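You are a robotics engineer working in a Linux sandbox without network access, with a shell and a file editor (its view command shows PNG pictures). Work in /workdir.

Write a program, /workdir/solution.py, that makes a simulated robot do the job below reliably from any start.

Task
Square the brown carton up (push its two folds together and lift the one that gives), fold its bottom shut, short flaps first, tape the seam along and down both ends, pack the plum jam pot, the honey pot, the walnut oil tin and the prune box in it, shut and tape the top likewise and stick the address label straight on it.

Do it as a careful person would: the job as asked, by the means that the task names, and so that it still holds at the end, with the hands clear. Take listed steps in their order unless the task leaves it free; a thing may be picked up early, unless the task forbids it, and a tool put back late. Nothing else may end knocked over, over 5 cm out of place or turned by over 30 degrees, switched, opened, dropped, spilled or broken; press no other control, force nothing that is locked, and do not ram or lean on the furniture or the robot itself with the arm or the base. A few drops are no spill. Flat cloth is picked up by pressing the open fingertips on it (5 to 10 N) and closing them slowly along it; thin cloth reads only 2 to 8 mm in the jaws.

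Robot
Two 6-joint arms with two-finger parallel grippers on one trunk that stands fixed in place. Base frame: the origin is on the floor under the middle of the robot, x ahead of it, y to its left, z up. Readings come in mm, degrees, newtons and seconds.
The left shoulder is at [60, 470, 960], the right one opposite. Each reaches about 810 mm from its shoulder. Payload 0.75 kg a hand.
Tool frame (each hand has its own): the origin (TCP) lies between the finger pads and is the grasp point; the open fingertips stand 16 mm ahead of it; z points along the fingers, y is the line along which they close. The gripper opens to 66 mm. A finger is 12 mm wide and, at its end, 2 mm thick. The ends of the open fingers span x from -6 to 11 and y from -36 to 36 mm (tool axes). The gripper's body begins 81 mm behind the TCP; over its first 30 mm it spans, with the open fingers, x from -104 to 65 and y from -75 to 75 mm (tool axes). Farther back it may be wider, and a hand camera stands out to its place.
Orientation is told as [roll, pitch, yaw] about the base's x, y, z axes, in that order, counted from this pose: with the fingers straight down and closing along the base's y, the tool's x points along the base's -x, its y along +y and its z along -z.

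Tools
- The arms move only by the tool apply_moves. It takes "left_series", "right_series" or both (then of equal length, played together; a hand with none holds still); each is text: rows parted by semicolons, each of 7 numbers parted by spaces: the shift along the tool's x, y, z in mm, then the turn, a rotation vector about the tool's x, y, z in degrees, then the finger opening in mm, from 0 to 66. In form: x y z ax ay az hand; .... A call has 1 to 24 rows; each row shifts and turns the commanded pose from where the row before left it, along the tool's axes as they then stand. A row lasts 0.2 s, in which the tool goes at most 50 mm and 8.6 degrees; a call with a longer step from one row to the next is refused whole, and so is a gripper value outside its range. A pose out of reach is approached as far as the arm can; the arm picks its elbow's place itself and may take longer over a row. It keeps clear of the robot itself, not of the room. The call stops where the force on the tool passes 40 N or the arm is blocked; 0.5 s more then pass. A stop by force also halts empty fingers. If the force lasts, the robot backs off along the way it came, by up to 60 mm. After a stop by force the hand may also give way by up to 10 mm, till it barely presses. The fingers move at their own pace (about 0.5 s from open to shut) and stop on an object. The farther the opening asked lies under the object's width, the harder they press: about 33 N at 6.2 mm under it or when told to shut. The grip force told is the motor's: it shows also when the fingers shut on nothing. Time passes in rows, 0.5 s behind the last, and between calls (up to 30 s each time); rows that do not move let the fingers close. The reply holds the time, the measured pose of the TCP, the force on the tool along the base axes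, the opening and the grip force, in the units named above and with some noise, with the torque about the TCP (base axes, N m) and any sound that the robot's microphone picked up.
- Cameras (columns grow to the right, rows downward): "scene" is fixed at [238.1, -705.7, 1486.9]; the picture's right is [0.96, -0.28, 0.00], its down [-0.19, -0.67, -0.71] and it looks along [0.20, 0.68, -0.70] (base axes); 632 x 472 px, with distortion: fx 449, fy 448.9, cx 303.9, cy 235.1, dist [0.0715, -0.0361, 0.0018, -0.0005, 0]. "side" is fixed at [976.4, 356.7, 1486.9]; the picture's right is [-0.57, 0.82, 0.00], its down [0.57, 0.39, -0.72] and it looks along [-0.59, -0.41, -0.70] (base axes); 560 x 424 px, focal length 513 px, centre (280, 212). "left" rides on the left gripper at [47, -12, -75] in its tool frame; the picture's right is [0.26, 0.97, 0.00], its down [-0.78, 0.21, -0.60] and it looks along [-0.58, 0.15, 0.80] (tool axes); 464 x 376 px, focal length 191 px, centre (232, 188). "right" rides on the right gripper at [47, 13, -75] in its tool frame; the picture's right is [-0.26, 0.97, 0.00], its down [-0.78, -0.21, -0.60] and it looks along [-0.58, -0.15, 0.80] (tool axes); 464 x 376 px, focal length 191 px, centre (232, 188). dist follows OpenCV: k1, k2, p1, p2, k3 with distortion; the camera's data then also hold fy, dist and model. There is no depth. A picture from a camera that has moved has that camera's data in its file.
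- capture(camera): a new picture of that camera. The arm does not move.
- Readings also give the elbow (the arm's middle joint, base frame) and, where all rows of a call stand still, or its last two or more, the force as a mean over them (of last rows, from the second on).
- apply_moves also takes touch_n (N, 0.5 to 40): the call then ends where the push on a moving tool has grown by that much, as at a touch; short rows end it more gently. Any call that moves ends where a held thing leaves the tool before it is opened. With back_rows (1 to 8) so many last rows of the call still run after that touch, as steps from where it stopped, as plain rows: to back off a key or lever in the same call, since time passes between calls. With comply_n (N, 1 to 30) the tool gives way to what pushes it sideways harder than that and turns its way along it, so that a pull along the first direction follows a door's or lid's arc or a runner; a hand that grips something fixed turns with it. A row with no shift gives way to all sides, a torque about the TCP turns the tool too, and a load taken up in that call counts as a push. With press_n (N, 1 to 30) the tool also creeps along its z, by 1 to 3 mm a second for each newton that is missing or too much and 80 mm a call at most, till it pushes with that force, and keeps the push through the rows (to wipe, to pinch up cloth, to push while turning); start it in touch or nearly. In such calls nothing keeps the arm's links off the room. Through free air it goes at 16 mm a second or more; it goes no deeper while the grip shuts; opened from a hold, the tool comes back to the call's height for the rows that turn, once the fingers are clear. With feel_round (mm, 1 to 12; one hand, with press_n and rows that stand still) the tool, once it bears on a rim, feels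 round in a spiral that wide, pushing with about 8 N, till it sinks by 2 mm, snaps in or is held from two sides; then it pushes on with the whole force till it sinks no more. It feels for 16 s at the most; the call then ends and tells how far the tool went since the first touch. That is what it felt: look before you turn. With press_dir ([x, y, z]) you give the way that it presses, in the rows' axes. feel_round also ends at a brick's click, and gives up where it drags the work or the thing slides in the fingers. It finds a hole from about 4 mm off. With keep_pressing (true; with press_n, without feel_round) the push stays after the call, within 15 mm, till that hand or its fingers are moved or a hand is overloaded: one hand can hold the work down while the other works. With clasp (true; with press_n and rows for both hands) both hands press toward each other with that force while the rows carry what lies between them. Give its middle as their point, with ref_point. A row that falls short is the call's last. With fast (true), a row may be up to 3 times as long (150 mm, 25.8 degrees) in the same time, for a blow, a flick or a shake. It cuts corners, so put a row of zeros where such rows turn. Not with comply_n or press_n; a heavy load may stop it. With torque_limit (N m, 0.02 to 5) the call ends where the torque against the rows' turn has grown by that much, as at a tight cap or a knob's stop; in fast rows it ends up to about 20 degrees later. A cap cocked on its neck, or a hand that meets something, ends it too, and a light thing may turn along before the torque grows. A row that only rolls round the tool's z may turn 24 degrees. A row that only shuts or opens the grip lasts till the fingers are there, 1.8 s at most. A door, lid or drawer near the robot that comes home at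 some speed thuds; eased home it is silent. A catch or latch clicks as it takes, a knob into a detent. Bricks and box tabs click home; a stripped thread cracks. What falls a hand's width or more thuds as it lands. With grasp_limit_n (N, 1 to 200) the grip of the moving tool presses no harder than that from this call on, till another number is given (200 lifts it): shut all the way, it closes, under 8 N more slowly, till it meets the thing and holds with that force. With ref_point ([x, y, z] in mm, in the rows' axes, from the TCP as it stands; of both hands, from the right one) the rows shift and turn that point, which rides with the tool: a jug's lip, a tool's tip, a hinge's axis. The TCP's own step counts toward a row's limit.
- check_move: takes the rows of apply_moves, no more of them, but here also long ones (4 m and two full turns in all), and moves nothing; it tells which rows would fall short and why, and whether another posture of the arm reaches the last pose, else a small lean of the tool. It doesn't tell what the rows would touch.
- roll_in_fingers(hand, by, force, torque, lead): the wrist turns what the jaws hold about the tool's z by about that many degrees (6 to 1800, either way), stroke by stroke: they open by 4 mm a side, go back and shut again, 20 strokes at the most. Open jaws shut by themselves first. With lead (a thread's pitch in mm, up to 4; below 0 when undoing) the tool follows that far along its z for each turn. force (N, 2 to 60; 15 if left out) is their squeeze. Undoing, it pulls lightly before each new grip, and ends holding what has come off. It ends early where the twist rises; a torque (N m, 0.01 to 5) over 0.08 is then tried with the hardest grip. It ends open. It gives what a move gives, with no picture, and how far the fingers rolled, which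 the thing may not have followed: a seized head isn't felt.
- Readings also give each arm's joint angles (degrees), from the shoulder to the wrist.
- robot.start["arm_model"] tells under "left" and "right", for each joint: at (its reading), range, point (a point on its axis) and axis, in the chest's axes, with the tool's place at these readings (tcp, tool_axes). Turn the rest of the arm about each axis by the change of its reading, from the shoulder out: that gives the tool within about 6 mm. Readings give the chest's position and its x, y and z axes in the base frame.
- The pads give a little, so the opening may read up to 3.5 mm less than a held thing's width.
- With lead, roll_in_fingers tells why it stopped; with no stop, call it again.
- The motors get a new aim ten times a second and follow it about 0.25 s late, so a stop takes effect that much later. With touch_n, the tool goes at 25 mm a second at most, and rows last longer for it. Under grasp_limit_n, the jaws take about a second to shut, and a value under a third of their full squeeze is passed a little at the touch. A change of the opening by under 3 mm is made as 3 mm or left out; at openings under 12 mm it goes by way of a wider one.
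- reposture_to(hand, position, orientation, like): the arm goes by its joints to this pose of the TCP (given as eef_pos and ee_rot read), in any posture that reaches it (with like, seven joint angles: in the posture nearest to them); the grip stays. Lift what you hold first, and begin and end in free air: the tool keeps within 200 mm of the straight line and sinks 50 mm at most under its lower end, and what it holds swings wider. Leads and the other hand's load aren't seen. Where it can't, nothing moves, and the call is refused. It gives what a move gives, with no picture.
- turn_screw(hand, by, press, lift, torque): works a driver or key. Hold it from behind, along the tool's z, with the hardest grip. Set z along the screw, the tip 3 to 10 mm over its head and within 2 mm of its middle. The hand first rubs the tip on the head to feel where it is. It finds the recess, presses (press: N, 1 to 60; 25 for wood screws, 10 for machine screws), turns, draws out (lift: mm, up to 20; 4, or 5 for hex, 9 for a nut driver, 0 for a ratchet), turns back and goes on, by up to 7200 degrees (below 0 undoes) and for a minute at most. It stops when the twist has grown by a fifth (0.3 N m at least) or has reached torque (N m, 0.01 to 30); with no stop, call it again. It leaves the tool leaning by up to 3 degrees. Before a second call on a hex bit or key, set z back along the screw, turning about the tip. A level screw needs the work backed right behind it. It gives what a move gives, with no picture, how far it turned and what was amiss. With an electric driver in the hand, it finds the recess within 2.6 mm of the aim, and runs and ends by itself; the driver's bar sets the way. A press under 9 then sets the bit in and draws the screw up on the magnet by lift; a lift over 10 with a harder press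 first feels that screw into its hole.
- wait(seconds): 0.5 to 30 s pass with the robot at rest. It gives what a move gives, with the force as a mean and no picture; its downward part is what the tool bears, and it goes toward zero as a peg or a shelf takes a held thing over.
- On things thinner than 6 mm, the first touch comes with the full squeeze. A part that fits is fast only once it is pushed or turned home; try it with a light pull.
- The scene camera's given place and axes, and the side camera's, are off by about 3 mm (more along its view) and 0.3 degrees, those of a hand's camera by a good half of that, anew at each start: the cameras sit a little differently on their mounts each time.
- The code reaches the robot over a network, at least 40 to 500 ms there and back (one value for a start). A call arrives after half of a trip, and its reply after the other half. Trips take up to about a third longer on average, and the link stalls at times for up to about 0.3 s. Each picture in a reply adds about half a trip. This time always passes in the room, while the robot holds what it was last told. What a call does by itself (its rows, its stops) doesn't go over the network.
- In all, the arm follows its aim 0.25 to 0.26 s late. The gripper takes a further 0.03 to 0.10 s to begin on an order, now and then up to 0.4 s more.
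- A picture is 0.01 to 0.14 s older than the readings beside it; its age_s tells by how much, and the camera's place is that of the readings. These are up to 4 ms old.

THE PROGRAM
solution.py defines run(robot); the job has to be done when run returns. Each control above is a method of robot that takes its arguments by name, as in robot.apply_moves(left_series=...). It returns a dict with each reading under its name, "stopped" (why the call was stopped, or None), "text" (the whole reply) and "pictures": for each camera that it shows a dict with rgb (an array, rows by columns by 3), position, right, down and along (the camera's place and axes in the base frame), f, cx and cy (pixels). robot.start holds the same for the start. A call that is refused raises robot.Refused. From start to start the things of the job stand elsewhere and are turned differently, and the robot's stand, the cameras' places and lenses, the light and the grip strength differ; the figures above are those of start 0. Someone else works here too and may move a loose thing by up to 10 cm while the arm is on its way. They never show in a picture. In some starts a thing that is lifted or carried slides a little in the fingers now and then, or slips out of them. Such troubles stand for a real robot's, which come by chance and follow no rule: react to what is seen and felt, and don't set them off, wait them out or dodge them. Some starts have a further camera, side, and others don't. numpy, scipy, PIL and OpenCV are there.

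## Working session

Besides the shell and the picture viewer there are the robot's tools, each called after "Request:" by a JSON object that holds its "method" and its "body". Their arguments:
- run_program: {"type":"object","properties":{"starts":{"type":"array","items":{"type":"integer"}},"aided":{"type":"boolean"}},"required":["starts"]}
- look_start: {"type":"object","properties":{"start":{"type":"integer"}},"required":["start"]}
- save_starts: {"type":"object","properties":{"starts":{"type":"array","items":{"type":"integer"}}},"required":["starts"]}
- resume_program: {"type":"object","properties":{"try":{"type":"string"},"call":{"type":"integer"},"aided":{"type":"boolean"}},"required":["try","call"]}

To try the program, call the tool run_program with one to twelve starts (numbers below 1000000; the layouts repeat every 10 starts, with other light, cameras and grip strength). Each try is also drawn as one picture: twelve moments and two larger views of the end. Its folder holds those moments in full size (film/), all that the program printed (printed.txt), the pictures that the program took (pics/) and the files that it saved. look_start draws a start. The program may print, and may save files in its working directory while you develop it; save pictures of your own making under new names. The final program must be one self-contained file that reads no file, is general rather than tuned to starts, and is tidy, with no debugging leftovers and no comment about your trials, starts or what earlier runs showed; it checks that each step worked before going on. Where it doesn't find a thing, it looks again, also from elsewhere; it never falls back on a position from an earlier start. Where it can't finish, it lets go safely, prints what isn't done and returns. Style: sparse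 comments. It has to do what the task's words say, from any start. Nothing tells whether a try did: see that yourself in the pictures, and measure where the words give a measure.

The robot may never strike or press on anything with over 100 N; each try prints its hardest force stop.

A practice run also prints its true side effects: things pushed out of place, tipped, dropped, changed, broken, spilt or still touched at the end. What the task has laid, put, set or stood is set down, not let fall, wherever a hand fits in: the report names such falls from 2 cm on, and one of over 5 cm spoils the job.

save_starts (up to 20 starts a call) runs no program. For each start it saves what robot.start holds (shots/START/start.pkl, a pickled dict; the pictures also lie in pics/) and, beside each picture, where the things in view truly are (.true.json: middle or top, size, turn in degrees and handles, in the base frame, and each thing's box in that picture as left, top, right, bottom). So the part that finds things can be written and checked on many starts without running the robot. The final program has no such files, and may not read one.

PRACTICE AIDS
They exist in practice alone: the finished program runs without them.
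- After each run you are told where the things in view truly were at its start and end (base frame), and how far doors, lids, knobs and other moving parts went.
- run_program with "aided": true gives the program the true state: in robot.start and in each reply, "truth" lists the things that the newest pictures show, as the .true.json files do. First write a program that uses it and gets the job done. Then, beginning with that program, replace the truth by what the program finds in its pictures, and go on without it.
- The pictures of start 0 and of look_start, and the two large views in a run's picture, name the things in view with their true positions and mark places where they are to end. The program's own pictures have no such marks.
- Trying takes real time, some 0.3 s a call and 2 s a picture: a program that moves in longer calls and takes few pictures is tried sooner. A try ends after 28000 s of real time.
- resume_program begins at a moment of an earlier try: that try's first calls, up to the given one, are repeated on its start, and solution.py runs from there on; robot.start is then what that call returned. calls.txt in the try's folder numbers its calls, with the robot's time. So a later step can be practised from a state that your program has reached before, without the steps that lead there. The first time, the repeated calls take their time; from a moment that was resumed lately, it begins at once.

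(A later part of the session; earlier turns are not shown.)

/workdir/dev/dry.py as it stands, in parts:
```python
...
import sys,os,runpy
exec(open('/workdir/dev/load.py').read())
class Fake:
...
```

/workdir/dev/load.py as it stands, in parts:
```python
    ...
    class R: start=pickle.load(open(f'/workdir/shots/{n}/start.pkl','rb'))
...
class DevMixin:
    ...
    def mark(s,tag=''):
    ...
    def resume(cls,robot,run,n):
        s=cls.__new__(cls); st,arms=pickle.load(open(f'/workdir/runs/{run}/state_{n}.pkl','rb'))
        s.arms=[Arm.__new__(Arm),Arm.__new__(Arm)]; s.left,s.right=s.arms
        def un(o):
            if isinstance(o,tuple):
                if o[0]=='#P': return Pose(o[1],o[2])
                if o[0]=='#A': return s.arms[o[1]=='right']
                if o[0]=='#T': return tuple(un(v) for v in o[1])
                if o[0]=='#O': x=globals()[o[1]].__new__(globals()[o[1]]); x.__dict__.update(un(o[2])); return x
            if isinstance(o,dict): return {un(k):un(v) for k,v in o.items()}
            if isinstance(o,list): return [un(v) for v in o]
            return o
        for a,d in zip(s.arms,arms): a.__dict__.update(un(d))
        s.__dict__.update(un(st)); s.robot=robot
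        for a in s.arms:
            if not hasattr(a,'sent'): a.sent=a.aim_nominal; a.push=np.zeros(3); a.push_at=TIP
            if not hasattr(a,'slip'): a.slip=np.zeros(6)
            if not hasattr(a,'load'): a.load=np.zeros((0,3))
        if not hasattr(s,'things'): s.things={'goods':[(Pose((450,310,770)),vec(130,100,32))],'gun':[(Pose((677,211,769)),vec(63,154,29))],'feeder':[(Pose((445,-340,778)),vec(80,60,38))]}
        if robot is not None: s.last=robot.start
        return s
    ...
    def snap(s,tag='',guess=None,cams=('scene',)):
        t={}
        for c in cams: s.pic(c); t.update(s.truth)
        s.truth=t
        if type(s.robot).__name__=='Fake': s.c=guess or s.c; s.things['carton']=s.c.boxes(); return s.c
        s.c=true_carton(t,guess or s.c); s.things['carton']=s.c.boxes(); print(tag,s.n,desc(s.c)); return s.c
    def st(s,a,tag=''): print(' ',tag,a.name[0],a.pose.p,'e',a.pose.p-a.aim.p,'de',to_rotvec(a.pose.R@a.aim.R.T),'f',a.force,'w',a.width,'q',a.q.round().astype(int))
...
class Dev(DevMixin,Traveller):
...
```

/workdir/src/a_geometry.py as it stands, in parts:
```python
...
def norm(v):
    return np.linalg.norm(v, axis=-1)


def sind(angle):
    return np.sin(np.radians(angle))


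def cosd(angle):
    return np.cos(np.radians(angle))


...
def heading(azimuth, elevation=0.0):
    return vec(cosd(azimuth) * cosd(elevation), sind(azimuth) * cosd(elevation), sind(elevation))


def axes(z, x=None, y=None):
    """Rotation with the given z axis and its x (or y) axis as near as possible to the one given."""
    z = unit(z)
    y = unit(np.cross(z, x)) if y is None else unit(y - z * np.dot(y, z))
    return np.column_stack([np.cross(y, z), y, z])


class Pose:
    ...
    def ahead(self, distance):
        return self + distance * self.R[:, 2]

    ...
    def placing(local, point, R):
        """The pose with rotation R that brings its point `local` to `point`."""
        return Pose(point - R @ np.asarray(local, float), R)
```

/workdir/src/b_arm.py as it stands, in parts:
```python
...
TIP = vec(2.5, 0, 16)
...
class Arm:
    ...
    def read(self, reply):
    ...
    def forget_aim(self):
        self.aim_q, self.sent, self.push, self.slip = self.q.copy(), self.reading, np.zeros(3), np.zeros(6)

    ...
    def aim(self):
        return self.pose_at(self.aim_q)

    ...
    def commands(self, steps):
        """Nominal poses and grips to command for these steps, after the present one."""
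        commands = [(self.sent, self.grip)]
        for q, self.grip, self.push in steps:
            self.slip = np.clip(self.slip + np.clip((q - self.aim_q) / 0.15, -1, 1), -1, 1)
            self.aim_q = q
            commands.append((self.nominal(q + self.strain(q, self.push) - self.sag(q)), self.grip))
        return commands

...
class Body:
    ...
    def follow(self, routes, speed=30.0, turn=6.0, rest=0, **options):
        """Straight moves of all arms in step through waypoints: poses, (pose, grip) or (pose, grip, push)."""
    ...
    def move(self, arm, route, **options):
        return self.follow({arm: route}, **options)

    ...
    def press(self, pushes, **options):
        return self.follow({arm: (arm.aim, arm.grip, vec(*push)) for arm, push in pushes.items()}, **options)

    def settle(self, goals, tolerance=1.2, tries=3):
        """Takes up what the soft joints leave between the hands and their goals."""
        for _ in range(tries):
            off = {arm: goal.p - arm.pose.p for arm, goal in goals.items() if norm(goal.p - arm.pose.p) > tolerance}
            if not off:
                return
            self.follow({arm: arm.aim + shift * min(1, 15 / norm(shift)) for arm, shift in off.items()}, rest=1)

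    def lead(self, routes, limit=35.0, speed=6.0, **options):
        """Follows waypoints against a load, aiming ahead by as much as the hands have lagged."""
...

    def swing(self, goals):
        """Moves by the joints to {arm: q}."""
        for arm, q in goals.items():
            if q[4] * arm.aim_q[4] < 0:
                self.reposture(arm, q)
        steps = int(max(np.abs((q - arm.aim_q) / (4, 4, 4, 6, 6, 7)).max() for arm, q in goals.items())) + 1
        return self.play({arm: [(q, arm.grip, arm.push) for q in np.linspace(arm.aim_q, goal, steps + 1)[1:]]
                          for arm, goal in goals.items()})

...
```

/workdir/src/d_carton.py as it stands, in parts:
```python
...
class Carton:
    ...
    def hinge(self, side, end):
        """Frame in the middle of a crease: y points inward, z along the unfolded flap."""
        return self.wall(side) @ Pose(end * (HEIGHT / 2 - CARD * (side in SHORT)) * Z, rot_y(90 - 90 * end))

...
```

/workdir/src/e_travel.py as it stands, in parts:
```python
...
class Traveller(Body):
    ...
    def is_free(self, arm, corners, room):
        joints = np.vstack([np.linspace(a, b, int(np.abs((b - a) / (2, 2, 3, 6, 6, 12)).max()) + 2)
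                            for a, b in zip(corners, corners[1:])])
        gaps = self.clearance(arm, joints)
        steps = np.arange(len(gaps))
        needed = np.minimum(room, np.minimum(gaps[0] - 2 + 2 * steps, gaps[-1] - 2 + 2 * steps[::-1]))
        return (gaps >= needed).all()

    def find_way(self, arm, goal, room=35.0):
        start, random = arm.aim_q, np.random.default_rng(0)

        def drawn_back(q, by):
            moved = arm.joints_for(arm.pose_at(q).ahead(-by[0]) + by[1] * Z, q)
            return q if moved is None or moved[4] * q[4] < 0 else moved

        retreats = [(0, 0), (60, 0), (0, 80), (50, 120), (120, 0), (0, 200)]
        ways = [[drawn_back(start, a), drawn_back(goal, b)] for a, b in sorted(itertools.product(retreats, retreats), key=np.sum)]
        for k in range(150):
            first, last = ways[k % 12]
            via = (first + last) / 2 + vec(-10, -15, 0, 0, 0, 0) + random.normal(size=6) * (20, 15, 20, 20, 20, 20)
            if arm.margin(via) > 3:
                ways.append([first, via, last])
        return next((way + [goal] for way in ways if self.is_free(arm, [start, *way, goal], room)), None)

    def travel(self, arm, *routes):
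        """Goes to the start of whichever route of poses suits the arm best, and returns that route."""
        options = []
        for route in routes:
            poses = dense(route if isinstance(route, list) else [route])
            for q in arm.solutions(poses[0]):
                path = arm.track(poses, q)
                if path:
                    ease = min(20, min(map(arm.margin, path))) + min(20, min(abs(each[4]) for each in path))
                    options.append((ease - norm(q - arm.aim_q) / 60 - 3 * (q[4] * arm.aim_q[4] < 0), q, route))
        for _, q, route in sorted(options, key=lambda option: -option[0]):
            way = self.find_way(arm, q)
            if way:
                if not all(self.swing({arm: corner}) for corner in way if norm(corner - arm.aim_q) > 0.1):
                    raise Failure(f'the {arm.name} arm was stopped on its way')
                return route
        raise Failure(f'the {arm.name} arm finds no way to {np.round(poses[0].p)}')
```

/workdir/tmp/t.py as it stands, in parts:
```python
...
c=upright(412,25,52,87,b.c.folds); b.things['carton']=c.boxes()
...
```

```bash
cd /workdir; python - <<'E'
s=open('src/e_travel.py').read()
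s=s.replace("""        steps = np.arange(len(gaps))
        needed = np.minimum(room, np.minimum(gaps[0] - 2 + 2 * steps, gaps[-1] - 2 + 2 * steps[::-1]))
        return (gaps >= needed).all()
""","""        gone = np.cumsum(norm(np.diff(joints[:, :3], axis=0, prepend=joints[:1, :3])))
        return (gaps >= np.minimum(room, np.minimum(gaps[0] + gone, gaps[-1] + gone[-1] - gone) - 2)).all()
""")
s=s.replace("def find_way(self, arm, goal, room=35.0):","def find_way(self, arm, goal, room):").replace("range(150)","range(60)")
s=s.replace("""        for _, q, route in sorted(options, key=lambda option: -option[0]):
            way = self.find_way(arm, q)""","""        for room, (_, q, route) in itertools.product((40, 22), sorted(options, key=lambda option: -option[0])):
            way = self.find_way(arm, q, room)""")
open('src/e_travel.py','w').write(s)
E
time python dev/dry.py
```

```text
dry okcall 224 gap 20 palm [209. 195.] margin [52. 34.] q4 [29, 55]
call 226 gap 20 palm [209. 195.] margin [52. 34.] q4 [29, 55]
call 227 gap 22 palm [190. 176.] margin [51. 33.] q4 [27, 54]

real	0m0.691s
user	0m0.848s
sys	0m0.032s
```

Request:
{"method": "resume_program", "body": {"try": "033_start3", "call": 208, "aided": true}}

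```text
start 3: the program ran to its end; ended at 340 s after 28 calls; force stops 0; side effects: none; picture: runs/034_start3/film.png
truly, at the start (base frame, mm): brown carton middle [473.0, 35.0, 742.0], turned -90.0 degrees; plum jam pot middle [407.0, 255.0, 771.0], turned -152.0 degrees; brown carton inside top [428.0, 35.0, 818.0], turned -90.0 degrees; honey pot middle [384.0, 364.0, 771.0], turned 133.0 degrees; walnut oil tin middle [505.0, 248.0, 770.0], turned 145.0 degrees; prune box middle [498.0, 345.0, 760.0], turned 54.0 degrees; address label middle [410.0, -340.0, 815.0], turned -90.0 degrees; brown carton back bottom flap middle [384.0, -115.0, 751.0], turned to 0.0 degrees (shut 90.0, open 0.0); brown carton left bottom flap middle [388.0, 70.0, 748.0], turned to 0.0 degrees (shut 90.0, open 0.0); brown carton right bottom flap middle [388.0, -150.0, 744.0], turned to -0.0 degrees (shut 90.0, open 0.0); brown carton front bottom flap middle [384.0, 35.0, 742.0], turned to 0.0 degrees (shut 90.0, open 0.0); brown carton left wall middle [473.0, 70.0, 748.0], turned to 2.0 degrees (shut 90.0, open 0.0); brown carton back wall middle [473.0, -115.0, 751.0], turned to 178.0 degrees (shut 90.0, open 0.0); brown carton right wall middle [473.0, -150.0, 744.0], turned to 2.0 degrees (shut 90.0, open 0.0); brown carton left top flap middle [558.0, 70.0, 748.0], turned to 0.0 degrees (shut 90.0, open 0.0); red tape gun middle [677.0, 211.0, 769.0], turned -90.0 degrees
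truly, at the end (base frame, mm): brown carton middle [405.0, 38.0, 866.0], turned -129.0 degrees; plum jam pot middle [407.0, 256.0, 771.0], turned -153.0 degrees; honey pot middle [384.0, 364.0, 771.0], turned 133.0 degrees; walnut oil tin middle [502.0, 276.0, 770.0], turned 138.0 degrees; prune box middle [499.0, 349.0, 760.0], turned 58.0 degrees; address label middle [410.0, -340.0, 815.0], turned -90.0 degrees; brown carton front bottom flap middle [406.0, 38.0, 955.0], turned to 1.5 degrees (shut 90.0, open 0.0); brown carton back bottom flap middle [498.0, -46.0, 944.0], turned to 46.1 degrees (shut 90.0, open 0.0); brown carton right bottom flap middle [417.0, -71.0, 911.0], turned to 94.0 degrees (shut 90.0, open 0.0); brown carton left bottom flap middle [508.0, 45.0, 911.0], turned to 93.3 degrees (shut 90.0, open 0.0); brown carton back wall middle [520.0, -64.0, 866.0], turned to 92.6 degrees (shut 90.0, open 0.0); brown carton right wall middle [392.0, -99.0, 866.0], turned to 87.4 degrees (shut 90.0, open 0.0); brown carton left wall middle [533.0, 74.0, 866.0], turned to 87.4 degrees (shut 90.0, open 0.0); brown carton front top flap middle [405.0, 39.0, 778.0], turned to -0.1 degrees (shut 90.0, open 0.0); brown carton back top flap middle [519.0, -63.0, 778.0], turned to 1.6 degrees (shut 90.0, open 0.0); brown carton right top flap middle [391.0, -99.0, 782.0], turned to -0.3 degrees (shut 90.0, open 0.0)
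truly, parts that move: brown carton back bottom flap turns from 90 (shut) to 0 (open) degrees: 0 at the start, -7.2 to 90.5 on the way, 46.1 at the end; brown carton left bottom flap turns from 90 (shut) to 0 (open) degrees: 0 at the start, 0 to 160.6 on the way, 93.3 at the end; brown carton right bottom flap turns from 90 (shut) to 0 (open) degrees: -0 at the start, -0 to 154.9 on the way, 94 at the end; brown carton front bottom flap turns from 90 (shut) to 0 (open) degrees: 0 at the start, -5.9 to 8.6 on the way, 1.5 at the end; brown carton left wall turns from 90 (shut) to 0 (open) degrees: 2 at the start, 2 to 87.4 on the way, 87.4 at the end; brown carton back wall turns from 90 (shut) to 0 (open) degrees: 178 at the start, 92.6 to 178 on the way, 92.6 at the end; brown carton right wall turns from 90 (shut) to 0 (open) degrees: 2 at the start, 2 to 87.4 on the way, 87.4 at the end; brown carton left top flap turns from 90 (shut) to 0 (open) degrees: 0 at the start, 0 to 0.5 on the way, 0.5 at the end
yawed 210 p[413.9  25.8 870.9] az51.9 up[-0.0, 0.0, -1.0] sh86 fb=-6 bb=-7 lb=161 rb=155
rel 219 p[416.1  26.5 866.4] az50.5 up[-0.0, -0.0, -1.0] sh87 fb=-6 bb=-7 lb=97 rb=97
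MARK rel 220
45 226 p[437.2   7.2 866.4] az50.4 up[-0.0, -0.0, -1.0] sh87 fb=9 bb=49 lb=97 rb=96
    left [10.3  0.1 32.9] [-9.6 -7.  -8.7] [-11.   11.5   2.2]
    right [-0.5 47.  45.5] [  8.7 -10.2   3.8] [19.1  6.1 -0.2]
90 228 p[458.7 -10.  868. ] az49.7 up[-0.02, 0.02, -1.0] sh87 bb=71 lb=95 rb=95
    left [  6.3  -8.  -12.2] [ -6.   -3.2 -15.2] [ 0.1 -0.9  5.6]
    right [ -2.7 118.4   4.4] [-8.9  3.3  0.1] [-0.1  1.2  8.7]
MARK 90 229
110 231 p[470.4 -19.9 873.5] az49.7 up[-0.09, 0.08, -0.99] sh87 bb=90 lb=93 rb=98
    left [  6.  -28.1 -50. ] [ -8.8  -0.4 -18.4] [ 1.  -1.1  5.4]
    right [ -1.6 120.6 -25.6] [ 2.5 -5.1 -1.9] [-0.5  0.6  7.6]
rel 235 p[462.3 -12.7 866.4] az50.7 up[-0.0, -0.0, -1.0] sh87 bb=46 lb=93 rb=94
MARK rel 236
```

```bash
cd /workdir; python - <<'E'
s=open('src/b_arm.py').read()
old=s[s.index("    def settle(self"):s.index("    def swing(self")]
new='''    def lead(self, routes, limit=14.0, speed=8.0, **options):
        """Follows waypoints one call each, aiming ahead by as much as the hands have lagged."""
        routes = {arm: route if isinstance(route, list) else [route] for arm, route in routes.items()}
        for waypoints in zip(*routes.values()):
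            goals = {arm: each if isinstance(each, tuple) else (each,) for arm, each in zip(routes, waypoints)}
            lags = {arm: arm.lag for arm in routes}
            if not self.follow({arm: (goal + arm.lag, *rest) for arm, (goal, *rest) in goals.items()}, speed=speed, **options):
                return False
            for arm, (goal, *_) in goals.items():
                lag = lags[arm] + 0.7 * (goal.p - arm.pose.p)
                arm.lag = lag * min(1, limit / max(norm(lag), 1e-6))
        return True

    def settle(self, goals, tolerance=1.5, tries=4, **options):
        """Goes to the goals and takes up what the soft joints leave."""
        for _ in range(tries):
            if not self.lead(goals, rest=1, **options):
                return False
            if all(norm(goal.p - arm.pose.p) < tolerance for arm, goal in goals.items()):
                break
        return True

'''
s=s.replace(old,new)
s=s.replace("        commands = [(self.sent, self.grip)]\n","        commands, self.lag = [(self.sent, self.grip)], np.zeros(3)\n")
s=s.replace("self.aim_q, self.sent, self.push, self.slip = self.q.copy(), self.reading, np.zeros(3), np.zeros(6)","self.aim_q, self.sent = self.q.copy(), self.reading\n        self.push, self.lag, self.slip = np.zeros(3), np.zeros(3), np.zeros(6)")
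open('src/b_arm.py','w').write(s)
s=open('dev/load.py').read()
s=s.replace("            if not hasattr(a,'slip')","            if not hasattr(a,'lag'): a.lag=np.zeros(3)\n            if not hasattr(a,'slip')")
open('dev/load.py','w').write(s)
E
cat > solution.py <<'E'
exec(open('/workdir/dev/load.py').read())
def run(robot):
    b=Dev.resume(robot,'034_start3',220); L=b.left; R=b.right; c=b.c; ALL=('left','right','scene')
    S={L:'front',R:'back'}; az=c.pose.yaw; U=c.pose.R[:,0]; u0=85
    RM={L:axes(heading(az-90,-50),x=-Z),R:axes(heading(az+48,-40),x=-Z)}
    out=-c.hinge('back',BOTTOM).R[:,1]; OUT=TIP+Y*34*np.sign(RM[R][:,1]@out); INN=OUT*vec(1,-1,1)
    def pt(a,y,z,u=u0,local=TIP): return Pose.placing(local,c.hinge(S[a],BOTTOM)@vec(0,y,z)+u*U,RM[a])
    def larc(a,k,r=50,load=1,local=TIP,down=0):
        T=8.0*(min(k+6,12)+0.33*max(0,k-6))*load
        return pt(a,r*sind(k)-7*cosd(k),r*cosd(k)+7*sind(k),local=local),(0 if a is L else 66),c.hinge(S[a],BOTTOM).R@vec(0,cosd(k),-sind(k))*T/r-down*Z
    def rep(t):
        cc=b.snap(t)
        for a,l in ((L,TIP),(R,OUT)): print('   ',a.name,cc.hinge(S[a],BOTTOM).inv@(a.pose@l),a.pose.p-a.aim.p,a.force)
    R.grip=66; L.grip=0
    b.travel(R,[pt(R,-35,20,70,INN),pt(R,-8,-8,70,INN)]); b.travel(L,[pt(L,-40,70),pt(L,-25,52)])
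    b.settle({R:pt(R,-7,-8,70,INN),L:pt(L,-22,52)}); rep('ready')
    b.lead({L:[larc(L,k,down=1.5) for k in (-3,10,22,34,46)]}); rep('45')
    b.lead({L:[larc(L,k,r) for k,r in ((60,48),(75,44),(88,40))]}); rep('90'); b.mark('front')
    b.press({L:-13*Z},rest=1); rep('pressed')
    b.move(R,[pt(R,-25,10,70,INN),pt(R,-25,92,70,INN),pt(R,-28,92,u0,OUT)],speed=15); b.settle({R:pt(R,-26,54,u0,OUT)}); rep('straddle')
    b.lead({R:[larc(R,k,local=OUT) for k in (-3,10,22,34,46)]}); rep('45')
    b.lead({R:[larc(R,k,r,local=OUT) for k,r in ((60,52),(75,53),(88,54))]}); rep('90')
    b.press({R:-15*Z,L:0*Z},rest=1); rep('held')
    b.settle({L:L.pose+25*Z},tolerance=6); b.move(L,L.aim.ahead(-80)); b.snap('free',cams=ALL); b.st(R); b.mark('held')
E
python dev/dry.py
```

```text
Traceback (most recent call last):
  File "/workdir/dev/dry.py", line 31, in <module>
    runpy.run_path('/workdir/solution.py')['run'](Fake(int(sys.argv[1]) if len(sys.argv)>1 else 3))
    ~~~~~~~~~~~~~~~~~~~~~~~~~~~~~~~~~~~~~~~~~~~~~^^^^^^^^^^^^^^^^^^^^^^^^^^^^^^^^^^^^^^^^^^^^^^^^^^
  File "/workdir/solution.py", line 15, in run
    b.travel(R,[pt(R,-35,20,70,INN),pt(R,-8,-8,70,INN)]); b.travel(L,[pt(L,-40,70),pt(L,-25,52)])
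    ~~~~~~~~^^^^^^^^^^^^^^^^^^^^^^^^^^^^^^^^^^^^^^^^^^^^
  File "/workdir/src/e_travel.py", line 63, in travel
    raise Failure(f'the {arm.name} arm finds no way to {np.round(poses[0].p)}')
<run_path>.Failure: the right arm finds no way to [580.   1. 949.]
```

```bash
cd /workdir && ls && wc -l src/*.py dev/*.py && cat solution.py
```

```text
dev
pics
runs
shots
solution.py
src
start0
tmp
  124 src/a_geometry.py
  265 src/b_arm.py
  124 src/c_camera.py
   51 src/d_carton.py
   63 src/e_travel.py
   43 dev/ba.py
   41 dev/ba2.py
   29 dev/ba3.py
  199 dev/base.py
   32 dev/dry.py
  148 dev/load.py
   21 dev/mont.py
 1140 total
exec(open('/workdir/dev/load.py').read())
def run(robot):
    b=Dev.resume(robot,'034_start3',220); L=b.left; R=b.right; c=b.c; ALL=('left','right','scene')
    S={L:'front',R:'back'}; az=c.pose.yaw; U=c.pose.R[:,0]; u0=85
    RM={L:axes(heading(az-90,-50),x=-Z),R:axes(heading(az+48,-40),x=-Z)}
    out=-c.hinge('back',BOTTOM).R[:,1]; OUT=TIP+Y*34*np.sign(RM[R][:,1]@out); INN=OUT*vec(1,-1,1)
    def pt(a,y,z,u=u0,local=TIP): return Pose.placing(local,c.hinge(S[a],BOTTOM)@vec(0,y,z)+u*U,RM[a])
    def larc(a,k,r=50,load=1,local=TIP,down=0):
        T=8.0*(min(k+6,12)+0.33*max(0,k-6))*load
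        return pt(a,r*sind(k)-7*cosd(k),r*cosd(k)+7*sind(k),local=local),(0 if a is L else 66),c.hinge(S[a],BOTTOM).R@vec(0,cosd(k),-sind(k))*T/r-down*Z
    def rep(t):
        cc=b.snap(t)
        for a,l in ((L,TIP),(R,OUT)): print('   ',a.name,cc.hinge(S[a],BOTTOM).inv@(a.pose@l),a.pose.p-a.aim.p,a.force)
    R.grip=66; L.grip=0
    b.travel(R,[pt(R,-35,20,70,INN),pt(R,-8,-8,70,INN)]); b.travel(L,[pt(L,-40,70),pt(L,-25,52)])
    b.settle({R:pt(R,-7,-8,70,INN),L:pt(L,-22,52)}); rep('ready')
    b.lead({L:[larc(L,k,down=1.5) for k in (-3,10,22,34,46)]}); rep('45')
    b.lead({L:[larc(L,k,r) for k,r in ((60,48),(75,44),(88,40))]}); rep('90'); b.mark('front')
    b.press({L:-13*Z},rest=1); rep('pressed')
    b.move(R,[pt(R,-25,10,70,INN),pt(R,-25,92,70,INN),pt(R,-28,92,u0,OUT)],speed=15); b.settle({R:pt(R,-26,54,u0,OUT)}); rep('straddle')
    b.lead({R:[larc(R,k,local=OUT) for k in (-3,10,22,34,46)]}); rep('45')
    b.lead({R:[larc(R,k,r,local=OUT) for k,r in ((60,52),(75,53),(88,54))]}); rep('90')
    b.press({R:-15*Z,L:0*Z},rest=1); rep('held')
    b.settle({L:L.pose+25*Z},tolerance=6); b.move(L,L.aim.ahead(-80)); b.snap('free',cams=ALL); b.st(R); b.mark('held')
```

```bash
cd /workdir && cat src/a_geometry.py src/b_arm.py
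```

```text
import itertools

import cv2
import numpy as np
from scipy import ndimage, sparse
from scipy.optimize import least_squares
from scipy.spatial.distance import cdist
from scipy.spatial.transform import Rotation

X, Y, Z = np.eye(3)
DOWN = np.diag([-1.0, 1.0, -1.0])


class Failure(Exception):
    """A step cannot be done."""


def vec(*values):
    return np.array(values, float)


def unit(v):
    return np.asarray(v, float) / np.linalg.norm(v, axis=-1, keepdims=True)


def norm(v):
    return np.linalg.norm(v, axis=-1)


def sind(angle):
    return np.sin(np.radians(angle))


def cosd(angle):
    return np.cos(np.radians(angle))


def atand(y, x):
    return np.degrees(np.arctan2(y, x))


def wrap(angle, period=360.0):
    return (angle + period / 2) % period - period / 2


def rot_x(angle):
    c, s = cosd(angle), sind(angle)
    return np.array([[1, 0, 0], [0, c, -s], [0, s, c]])


def rot_y(angle):
    c, s = cosd(angle), sind(angle)
    return np.array([[c, 0, s], [0, 1, 0], [-s, 0, c]])


def rot_z(angle):
    c, s = cosd(angle), sind(angle)
    return np.array([[c, -s, 0], [s, c, 0], [0, 0, 1]])


def from_rotvec(degrees):
    return cv2.Rodrigues(np.radians(np.asarray(degrees, float)))[0]


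def to_rotvec(matrix):
    return np.degrees(Rotation.from_matrix(matrix).as_rotvec())


def heading(azimuth, elevation=0.0):
    return vec(cosd(azimuth) * cosd(elevation), sind(azimuth) * cosd(elevation), sind(elevation))


def axes(z, x=None, y=None):
    """Rotation with the given z axis and its x (or y) axis as near as possible to the one given."""
    z = unit(z)
    y = unit(np.cross(z, x)) if y is None else unit(y - z * np.dot(y, z))
    return np.column_stack([np.cross(y, z), y, z])


class Pose:
    def __init__(self, p=(0, 0, 0), R=np.eye(3)):
        self.p, self.R = np.array(p, float), np.array(R, float)

    def __matmul__(self, other):
        if isinstance(other, Pose):
            return Pose(self.p + self.R @ other.p, self.R @ other.R)
        return np.asarray(other, float) @ self.R.T + self.p

    def __add__(self, shift):
        return Pose(self.p + shift, self.R)

    def __sub__(self, shift):
        return Pose(self.p - shift, self.R)

    @property
    def inv(self):
        return Pose(-self.R.T @ self.p, self.R.T)

    @property
    def yaw(self):
        return atand(self.R[1, 0], self.R[0, 0])

    def ahead(self, distance):
        return self + distance * self.R[:, 2]

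    def turned(self, rotvec, about):
        R = from_rotvec(rotvec)
        return Pose(about + R @ (self.p - about), R @ self.R)

    def toward(self, other, share):
        turn = to_rotvec(self.R.T @ other.R)
        return Pose(self.p + share * (other.p - self.p), self.R @ from_rotvec(share * turn))

    def gap(self, other):
        return norm(other.p - self.p), norm(to_rotvec(self.R.T @ other.R))

    @staticmethod
    def small(six):
        return Pose(six[:3], from_rotvec(six[3:]))

    @staticmethod
    def placing(local, point, R):
        """The pose with rotation R that brings its point `local` to `point`."""
        return Pose(point - R @ np.asarray(local, float), R)
JOINTS = [0, 1, 3, 4, 5, 6]
TIP = vec(2.5, 0, 16)
OPEN = 66.0
STIFFNESS = vec(1.1, 4.6, 4.3, 0.8, 1.5, 0.15)  # N m per degree


def block(*spans, step=20):
    """Points spread through a box."""
    ticks = [np.linspace(low, high, int(np.ceil(abs(high - low) / step)) + 1) for low, high in spans]
    return np.stack(np.meshgrid(*ticks, indexing='ij'), -1).reshape(-1, 3)


PALM = np.vstack([block((-25, 25), (-75, 75), (-100, -74), step=26), block((-40, 22), (-22, 22), (-200, -100), step=33),
                  block((-110, -55), (-30, 30), (-140, -95), step=30), block((38, 62), (-24, 24), (-90, -66), step=24)])
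FINGER = np.vstack([block((-5 - 25 * k, 9 + 21 * k), (5 * k, 2 + 24 * k), (z, z), step=30)
                    for z in np.arange(16, -66, -10) for k in [min(1, (16 - z) / 60)]])


def dense(poses, speed=20.0, turn=6.0):
    """The poses with more between them."""
    filled = [poses[0]]
    for start, goal in zip(poses, poses[1:]):
        steps = int((np.array(start.gap(goal)) / (speed, turn)).max()) + 1
        filled += [start.toward(goal, k / steps) for k in range(1, steps + 1)]
    return filled


def hand_points(grip):
    finger = FINGER + Y * grip / 2
    return np.vstack([PALM, finger, finger * vec(1, -1, 1)])


class Arm:
    """Kinematics and state of one arm. Poses are true ones unless they are called nominal."""

    def __init__(self, name, model, chest):
        self.name = name
        points, joint_axes = np.array(model['point'])[JOINTS], np.array(model['axis'])[JOINTS]
        self.range = np.array(model['range'])[JOINTS]
        self.sign = np.sign(joint_axes[0, 2])
        self.shoulder = points[1] + chest
        at = np.array(model['at'])[JOINTS]
        self.upper = (rot_z(self.sign * at[0]) @ rot_y(at[1])).T @ (points[2] - points[1]) * vec(1, 0, 1)
        self.fore = norm(points[4] - points[2])
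        self.hand = norm(model['tcp'] - points[4])
        self.offsets, self.base, self.mount = np.zeros(6), Pose(), Pose()
        self.grip, self.push, self.push_at, self.load = OPEN, np.zeros(3), TIP, np.zeros((0, 3))

    def links(self, q):
        """Nominal elbow, wrist and tool pose."""
        swing = rot_z(self.sign * q[0])
        forearm = swing @ rot_y(q[1] + q[2])
        elbow = self.shoulder + swing @ rot_y(q[1]) @ self.upper
        wrist = elbow + self.fore * forearm[:, 2]
        R = forearm @ rot_z(self.sign * q[3]) @ rot_y(q[4]) @ rot_z(self.sign * q[5])
        return elbow, wrist, Pose(wrist + self.hand * R[:, 2], R)

    def nominal(self, q):
        return self.links(q)[2]

    def pose_at(self, q):
        return self.base @ self.nominal(q + self.offsets)

    def shell(self, q, grip):
        """Balls that stand for the hand and the arm's links: centres and radii."""
        elbow, wrist, tool = self.links(q + self.offsets)
        hand = tool @ np.vstack([hand_points(grip), self.load])
        links = np.vstack([np.linspace(self.shoulder, elbow, 8), np.linspace(elbow, wrist, 10)])
        return self.base @ np.vstack([hand, links]), np.r_[np.zeros(len(hand)), np.full(len(links), 40.0)]

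    def nominal_solutions(self, pose):
        w = pose.p - self.hand * pose.R[:, 2] - self.shoulder
        upper, reach = norm(self.upper), norm(w)
        cosine = (reach ** 2 - upper ** 2 - self.fore ** 2) / (2 * upper * self.fore)
        if abs(cosine) > 1:
            return []
        bend, crook = np.degrees(np.arccos(cosine)), atand(self.upper[0], self.upper[2])
        swing = atand(w[1], w[0])
        q1 = atand(norm(w[:2]), w[2]) - atand(self.fore * sind(bend), upper + self.fore * cosine) - crook
        M = (rot_z(swing) @ rot_y(q1 + bend + crook)).T @ pose.R
        a, b, c = atand(M[1, 2], M[0, 2]), atand(norm(M[:2, 2]), M[2, 2]), atand(M[2, 1], -M[2, 0])
        s = self.sign
        return [vec(s * swing, q1, bend + crook, s * wrap(a + flip), -b if flip else b, s * wrap(c + flip))
                for flip in (0, 180)]

    def margin(self, q):
        """Degrees to the nearest joint limit or to the stretched elbow."""
        return min((q - self.range[:, 0]).min(), (self.range[:, 1] - q).min(), q[2] - 15)

    def solutions(self, pose):
        found = [wrap(q - self.offsets) for q in self.nominal_solutions(self.base.inv @ pose)]
        return [q for q in found if self.margin(q) > 1]

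    def joints_for(self, pose, near):
        return min(self.solutions(pose), key=lambda q: norm(q - near), default=None)

    def track(self, poses, q):
        """Joints along closely spaced poses, or None where the arm cannot follow them."""
        path = []
        for pose in poses:
            following = self.joints_for(pose, q)
            if following is None or np.abs(following - q).max() > 50:
                return None
            q = following
            path.append(q)
        return path

    def read(self, reply):
        get = lambda key: reply[f'{self.name}_{key}']
        R = Rotation.from_euler('xyz', get('ee_rot'), degrees=True).as_matrix() @ DOWN
        self.reading = Pose(get('eef_pos'), R)
        self.q = np.array(get('joint angles'))[JOINTS]
        self.pose = self.pose_at(self.q)
        self.force = np.array(reply.get(f'{self.name}_mean force', get('contact_force')))
        self.width = get('grip_width')

    def forget_aim(self):
        self.aim_q, self.sent = self.q.copy(), self.reading
        self.push, self.lag, self.slip = np.zeros(3), np.zeros(3), np.zeros(6)

    @property
    def aim(self):
        return self.pose_at(self.aim_q)

    def strain(self, q, push):
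        """How far the soft joints must be aimed beyond q for the hand to push with this force."""
        if not push.any():
            return 0
        point = self.pose_at(q) @ self.push_at
        return vec(*[(self.pose_at(q + 0.1 * step) @ self.push_at - point) @ push for step in np.eye(6)]) / 1.745 / STIFFNESS

    def sag(self, q):
        """How far weight and friction leave the joints from their aim."""
        elbow, wrist, tool = self.links(q)
        outward = heading(self.sign * q[0])
        load = (0.55 * (elbow - self.shoulder) + 0.35 * (wrist - elbow) + 0.3 * (tool.p - wrist)) @ outward / 300
        friction = vec(0, 0.2 + 0.85 * abs(load), 0.42, 0.2, 0.2, 0.15)
        return vec(0, 1.7 * load - 0.45, 0.25, 0, 0, 0) - friction * self.slip

    def commands(self, steps):
        """Nominal poses and grips to command for these steps, after the present one."""
        commands, self.lag = [(self.sent, self.grip)], np.zeros(3)
        for q, self.grip, self.push in steps:
            self.slip = np.clip(self.slip + np.clip((q - self.aim_q) / 0.15, -1, 1), -1, 1)
            self.aim_q = q
            commands.append((self.nominal(q + self.strain(q, self.push) - self.sag(q)), self.grip))
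        return commands

    def row(self, pose, grip):
        step = self.sent.inv @ pose
        six = np.round(np.r_[step.p, to_rotvec(step.R)], 3)
        self.sent = self.sent @ Pose.small(six)
        return ' '.join(f'{value:.3f}' for value in (*six, grip))


class Body:
    """Both arms, with the motions that the job is made of."""

    def __init__(self, robot):
        self.robot = robot
        start = robot.start
        chest = np.round(start['chest position'])
        self.arms = [Arm(name, start['arm_model'][name], chest) for name in ('left', 'right')]
        self.left, self.right = self.arms
        for arm in self.arms:
            arm.read(start)
            arm.forget_aim()

    def call(self, control, **arguments):
        try:
            reply = getattr(self.robot, control)(**arguments)
        except self.robot.Refused as refusal:
            raise Failure(f'{control} was refused: {refusal}')
        if 'left_eef_pos' in reply:
            for arm in self.arms:
                arm.read(reply)
        return reply

    def play(self, paths, **options):
        """Runs paths {arm: [(joints, grip, push), ...]} of equal length. Returns False if they were stopped."""
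        commands = {arm: arm.commands(path) for arm, path in paths.items()}
        rows = {arm: [] for arm in paths}
        for legs in zip(*[zip(own, own[1:]) for own in commands.values()]):
            parts = int((np.array([start.gap(goal) for (start, _), (goal, _) in legs]) / (48, 8.3)).max()) + 1
            for arm, ((start, _), (goal, grip)) in zip(paths, legs):
                rows[arm] += [arm.row(start.toward(goal, k / parts), grip) for k in range(1, parts + 1)]
        for first in range(0, max(map(len, rows.values())), 24):
            series = {f'{arm.name}_series': '; '.join(own[first:first + 24]) for arm, own in rows.items()}
            reply = self.call('apply_moves', **series, **options)
            if reply['stopped'] or 'out of reach' in reply['text']:
                for arm in paths:
                    arm.forget_aim()
                return False
        return True

    def follow(self, routes, speed=30.0, turn=6.0, rest=0, **options):
        """Straight moves of all arms in step through waypoints: poses, (pose, grip) or (pose, grip, push)."""
        routes = {arm: route if isinstance(route, list) else [route] for arm, route in routes.items()}
        paths = {arm: [(arm.aim_q, arm.grip, arm.push)] for arm in routes}
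        for waypoints in zip(*routes.values()):
            legs, steps = {}, 1
            for arm, waypoint in zip(routes, waypoints):
                q, *held = paths[arm][-1]
                goal, *given = waypoint if isinstance(waypoint, tuple) else (waypoint,)
                grip, push = given + held[len(given):]
                legs[arm] = arm.pose_at(q), goal, grip, push
                distance, angle = arm.pose_at(q).gap(goal)
                steps = max(steps, int(np.ceil(max(distance / speed, angle / turn, norm(push - held[1]) / 2.5) - 1e-3)))
            shares = np.arange(1, steps + 1) / steps
            for arm, (start, goal, grip, push) in legs.items():
                q, _, pushed = paths[arm][-1]
                path = arm.track([start.toward(goal, share) for share in shares], q)
                if path is None:
                    raise Failure(f'the {arm.name} hand cannot reach {np.round(goal.p)}')
                paths[arm] += [(q, grip, pushed + share * (push - pushed)) for q, share in zip(path, shares)]
        return self.play({arm: path[1:] + path[-1:] * rest for arm, path in paths.items()}, **options)

    def move(self, arm, route, **options):
        return self.follow({arm: route}, **options)

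    def set_grip(self, arm, width, **options):
        return self.play({arm: [(arm.aim_q, width, arm.push)]}, **options)

    def press(self, pushes, **options):
        return self.follow({arm: (arm.aim, arm.grip, vec(*push)) for arm, push in pushes.items()}, **options)

    def lead(self, routes, limit=14.0, speed=8.0, **options):
        """Follows waypoints one call each, aiming ahead by as much as the hands have lagged."""
        routes = {arm: route if isinstance(route, list) else [route] for arm, route in routes.items()}
        for waypoints in zip(*routes.values()):
            goals = {arm: each if isinstance(each, tuple) else (each,) for arm, each in zip(routes, waypoints)}
            lags = {arm: arm.lag for arm in routes}
            if not self.follow({arm: (goal + arm.lag, *rest) for arm, (goal, *rest) in goals.items()}, speed=speed, **options):
                return False
            for arm, (goal, *_) in goals.items():
                lag = lags[arm] + 0.7 * (goal.p - arm.pose.p)
                arm.lag = lag * min(1, limit / max(norm(lag), 1e-6))
        return True

    def settle(self, goals, tolerance=1.5, tries=4, **options):
        """Goes to the goals and takes up what the soft joints leave."""
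        for _ in range(tries):
            if not self.lead(goals, rest=1, **options):
                return False
            if all(norm(goal.p - arm.pose.p) < tolerance for arm, goal in goals.items()):
                break
        return True

    def swing(self, goals):
        """Moves by the joints to {arm: q}."""
        for arm, q in goals.items():
            if q[4] * arm.aim_q[4] < 0:
                self.reposture(arm, q)
        steps = int(max(np.abs((q - arm.aim_q) / (4, 4, 4, 6, 6, 7)).max() for arm, q in goals.items())) + 1
        return self.play({arm: [(q, arm.grip, arm.push) for q in np.linspace(arm.aim_q, goal, steps + 1)[1:]]
                          for arm, goal in goals.items()})

    def reposture(self, arm, q):
        goal = arm.nominal(q)
        angles = Rotation.from_matrix(goal.R @ DOWN).as_euler('xyz', degrees=True)
        reply = self.call('reposture_to', hand=arm.name, position=goal.p.tolist(), orientation=angles.tolist(),
                          like=np.insert(q, 2, 0).tolist())
        arm.aim_q, arm.sent = q, goal
        if reply['stopped']:
            arm.forget_aim()
```

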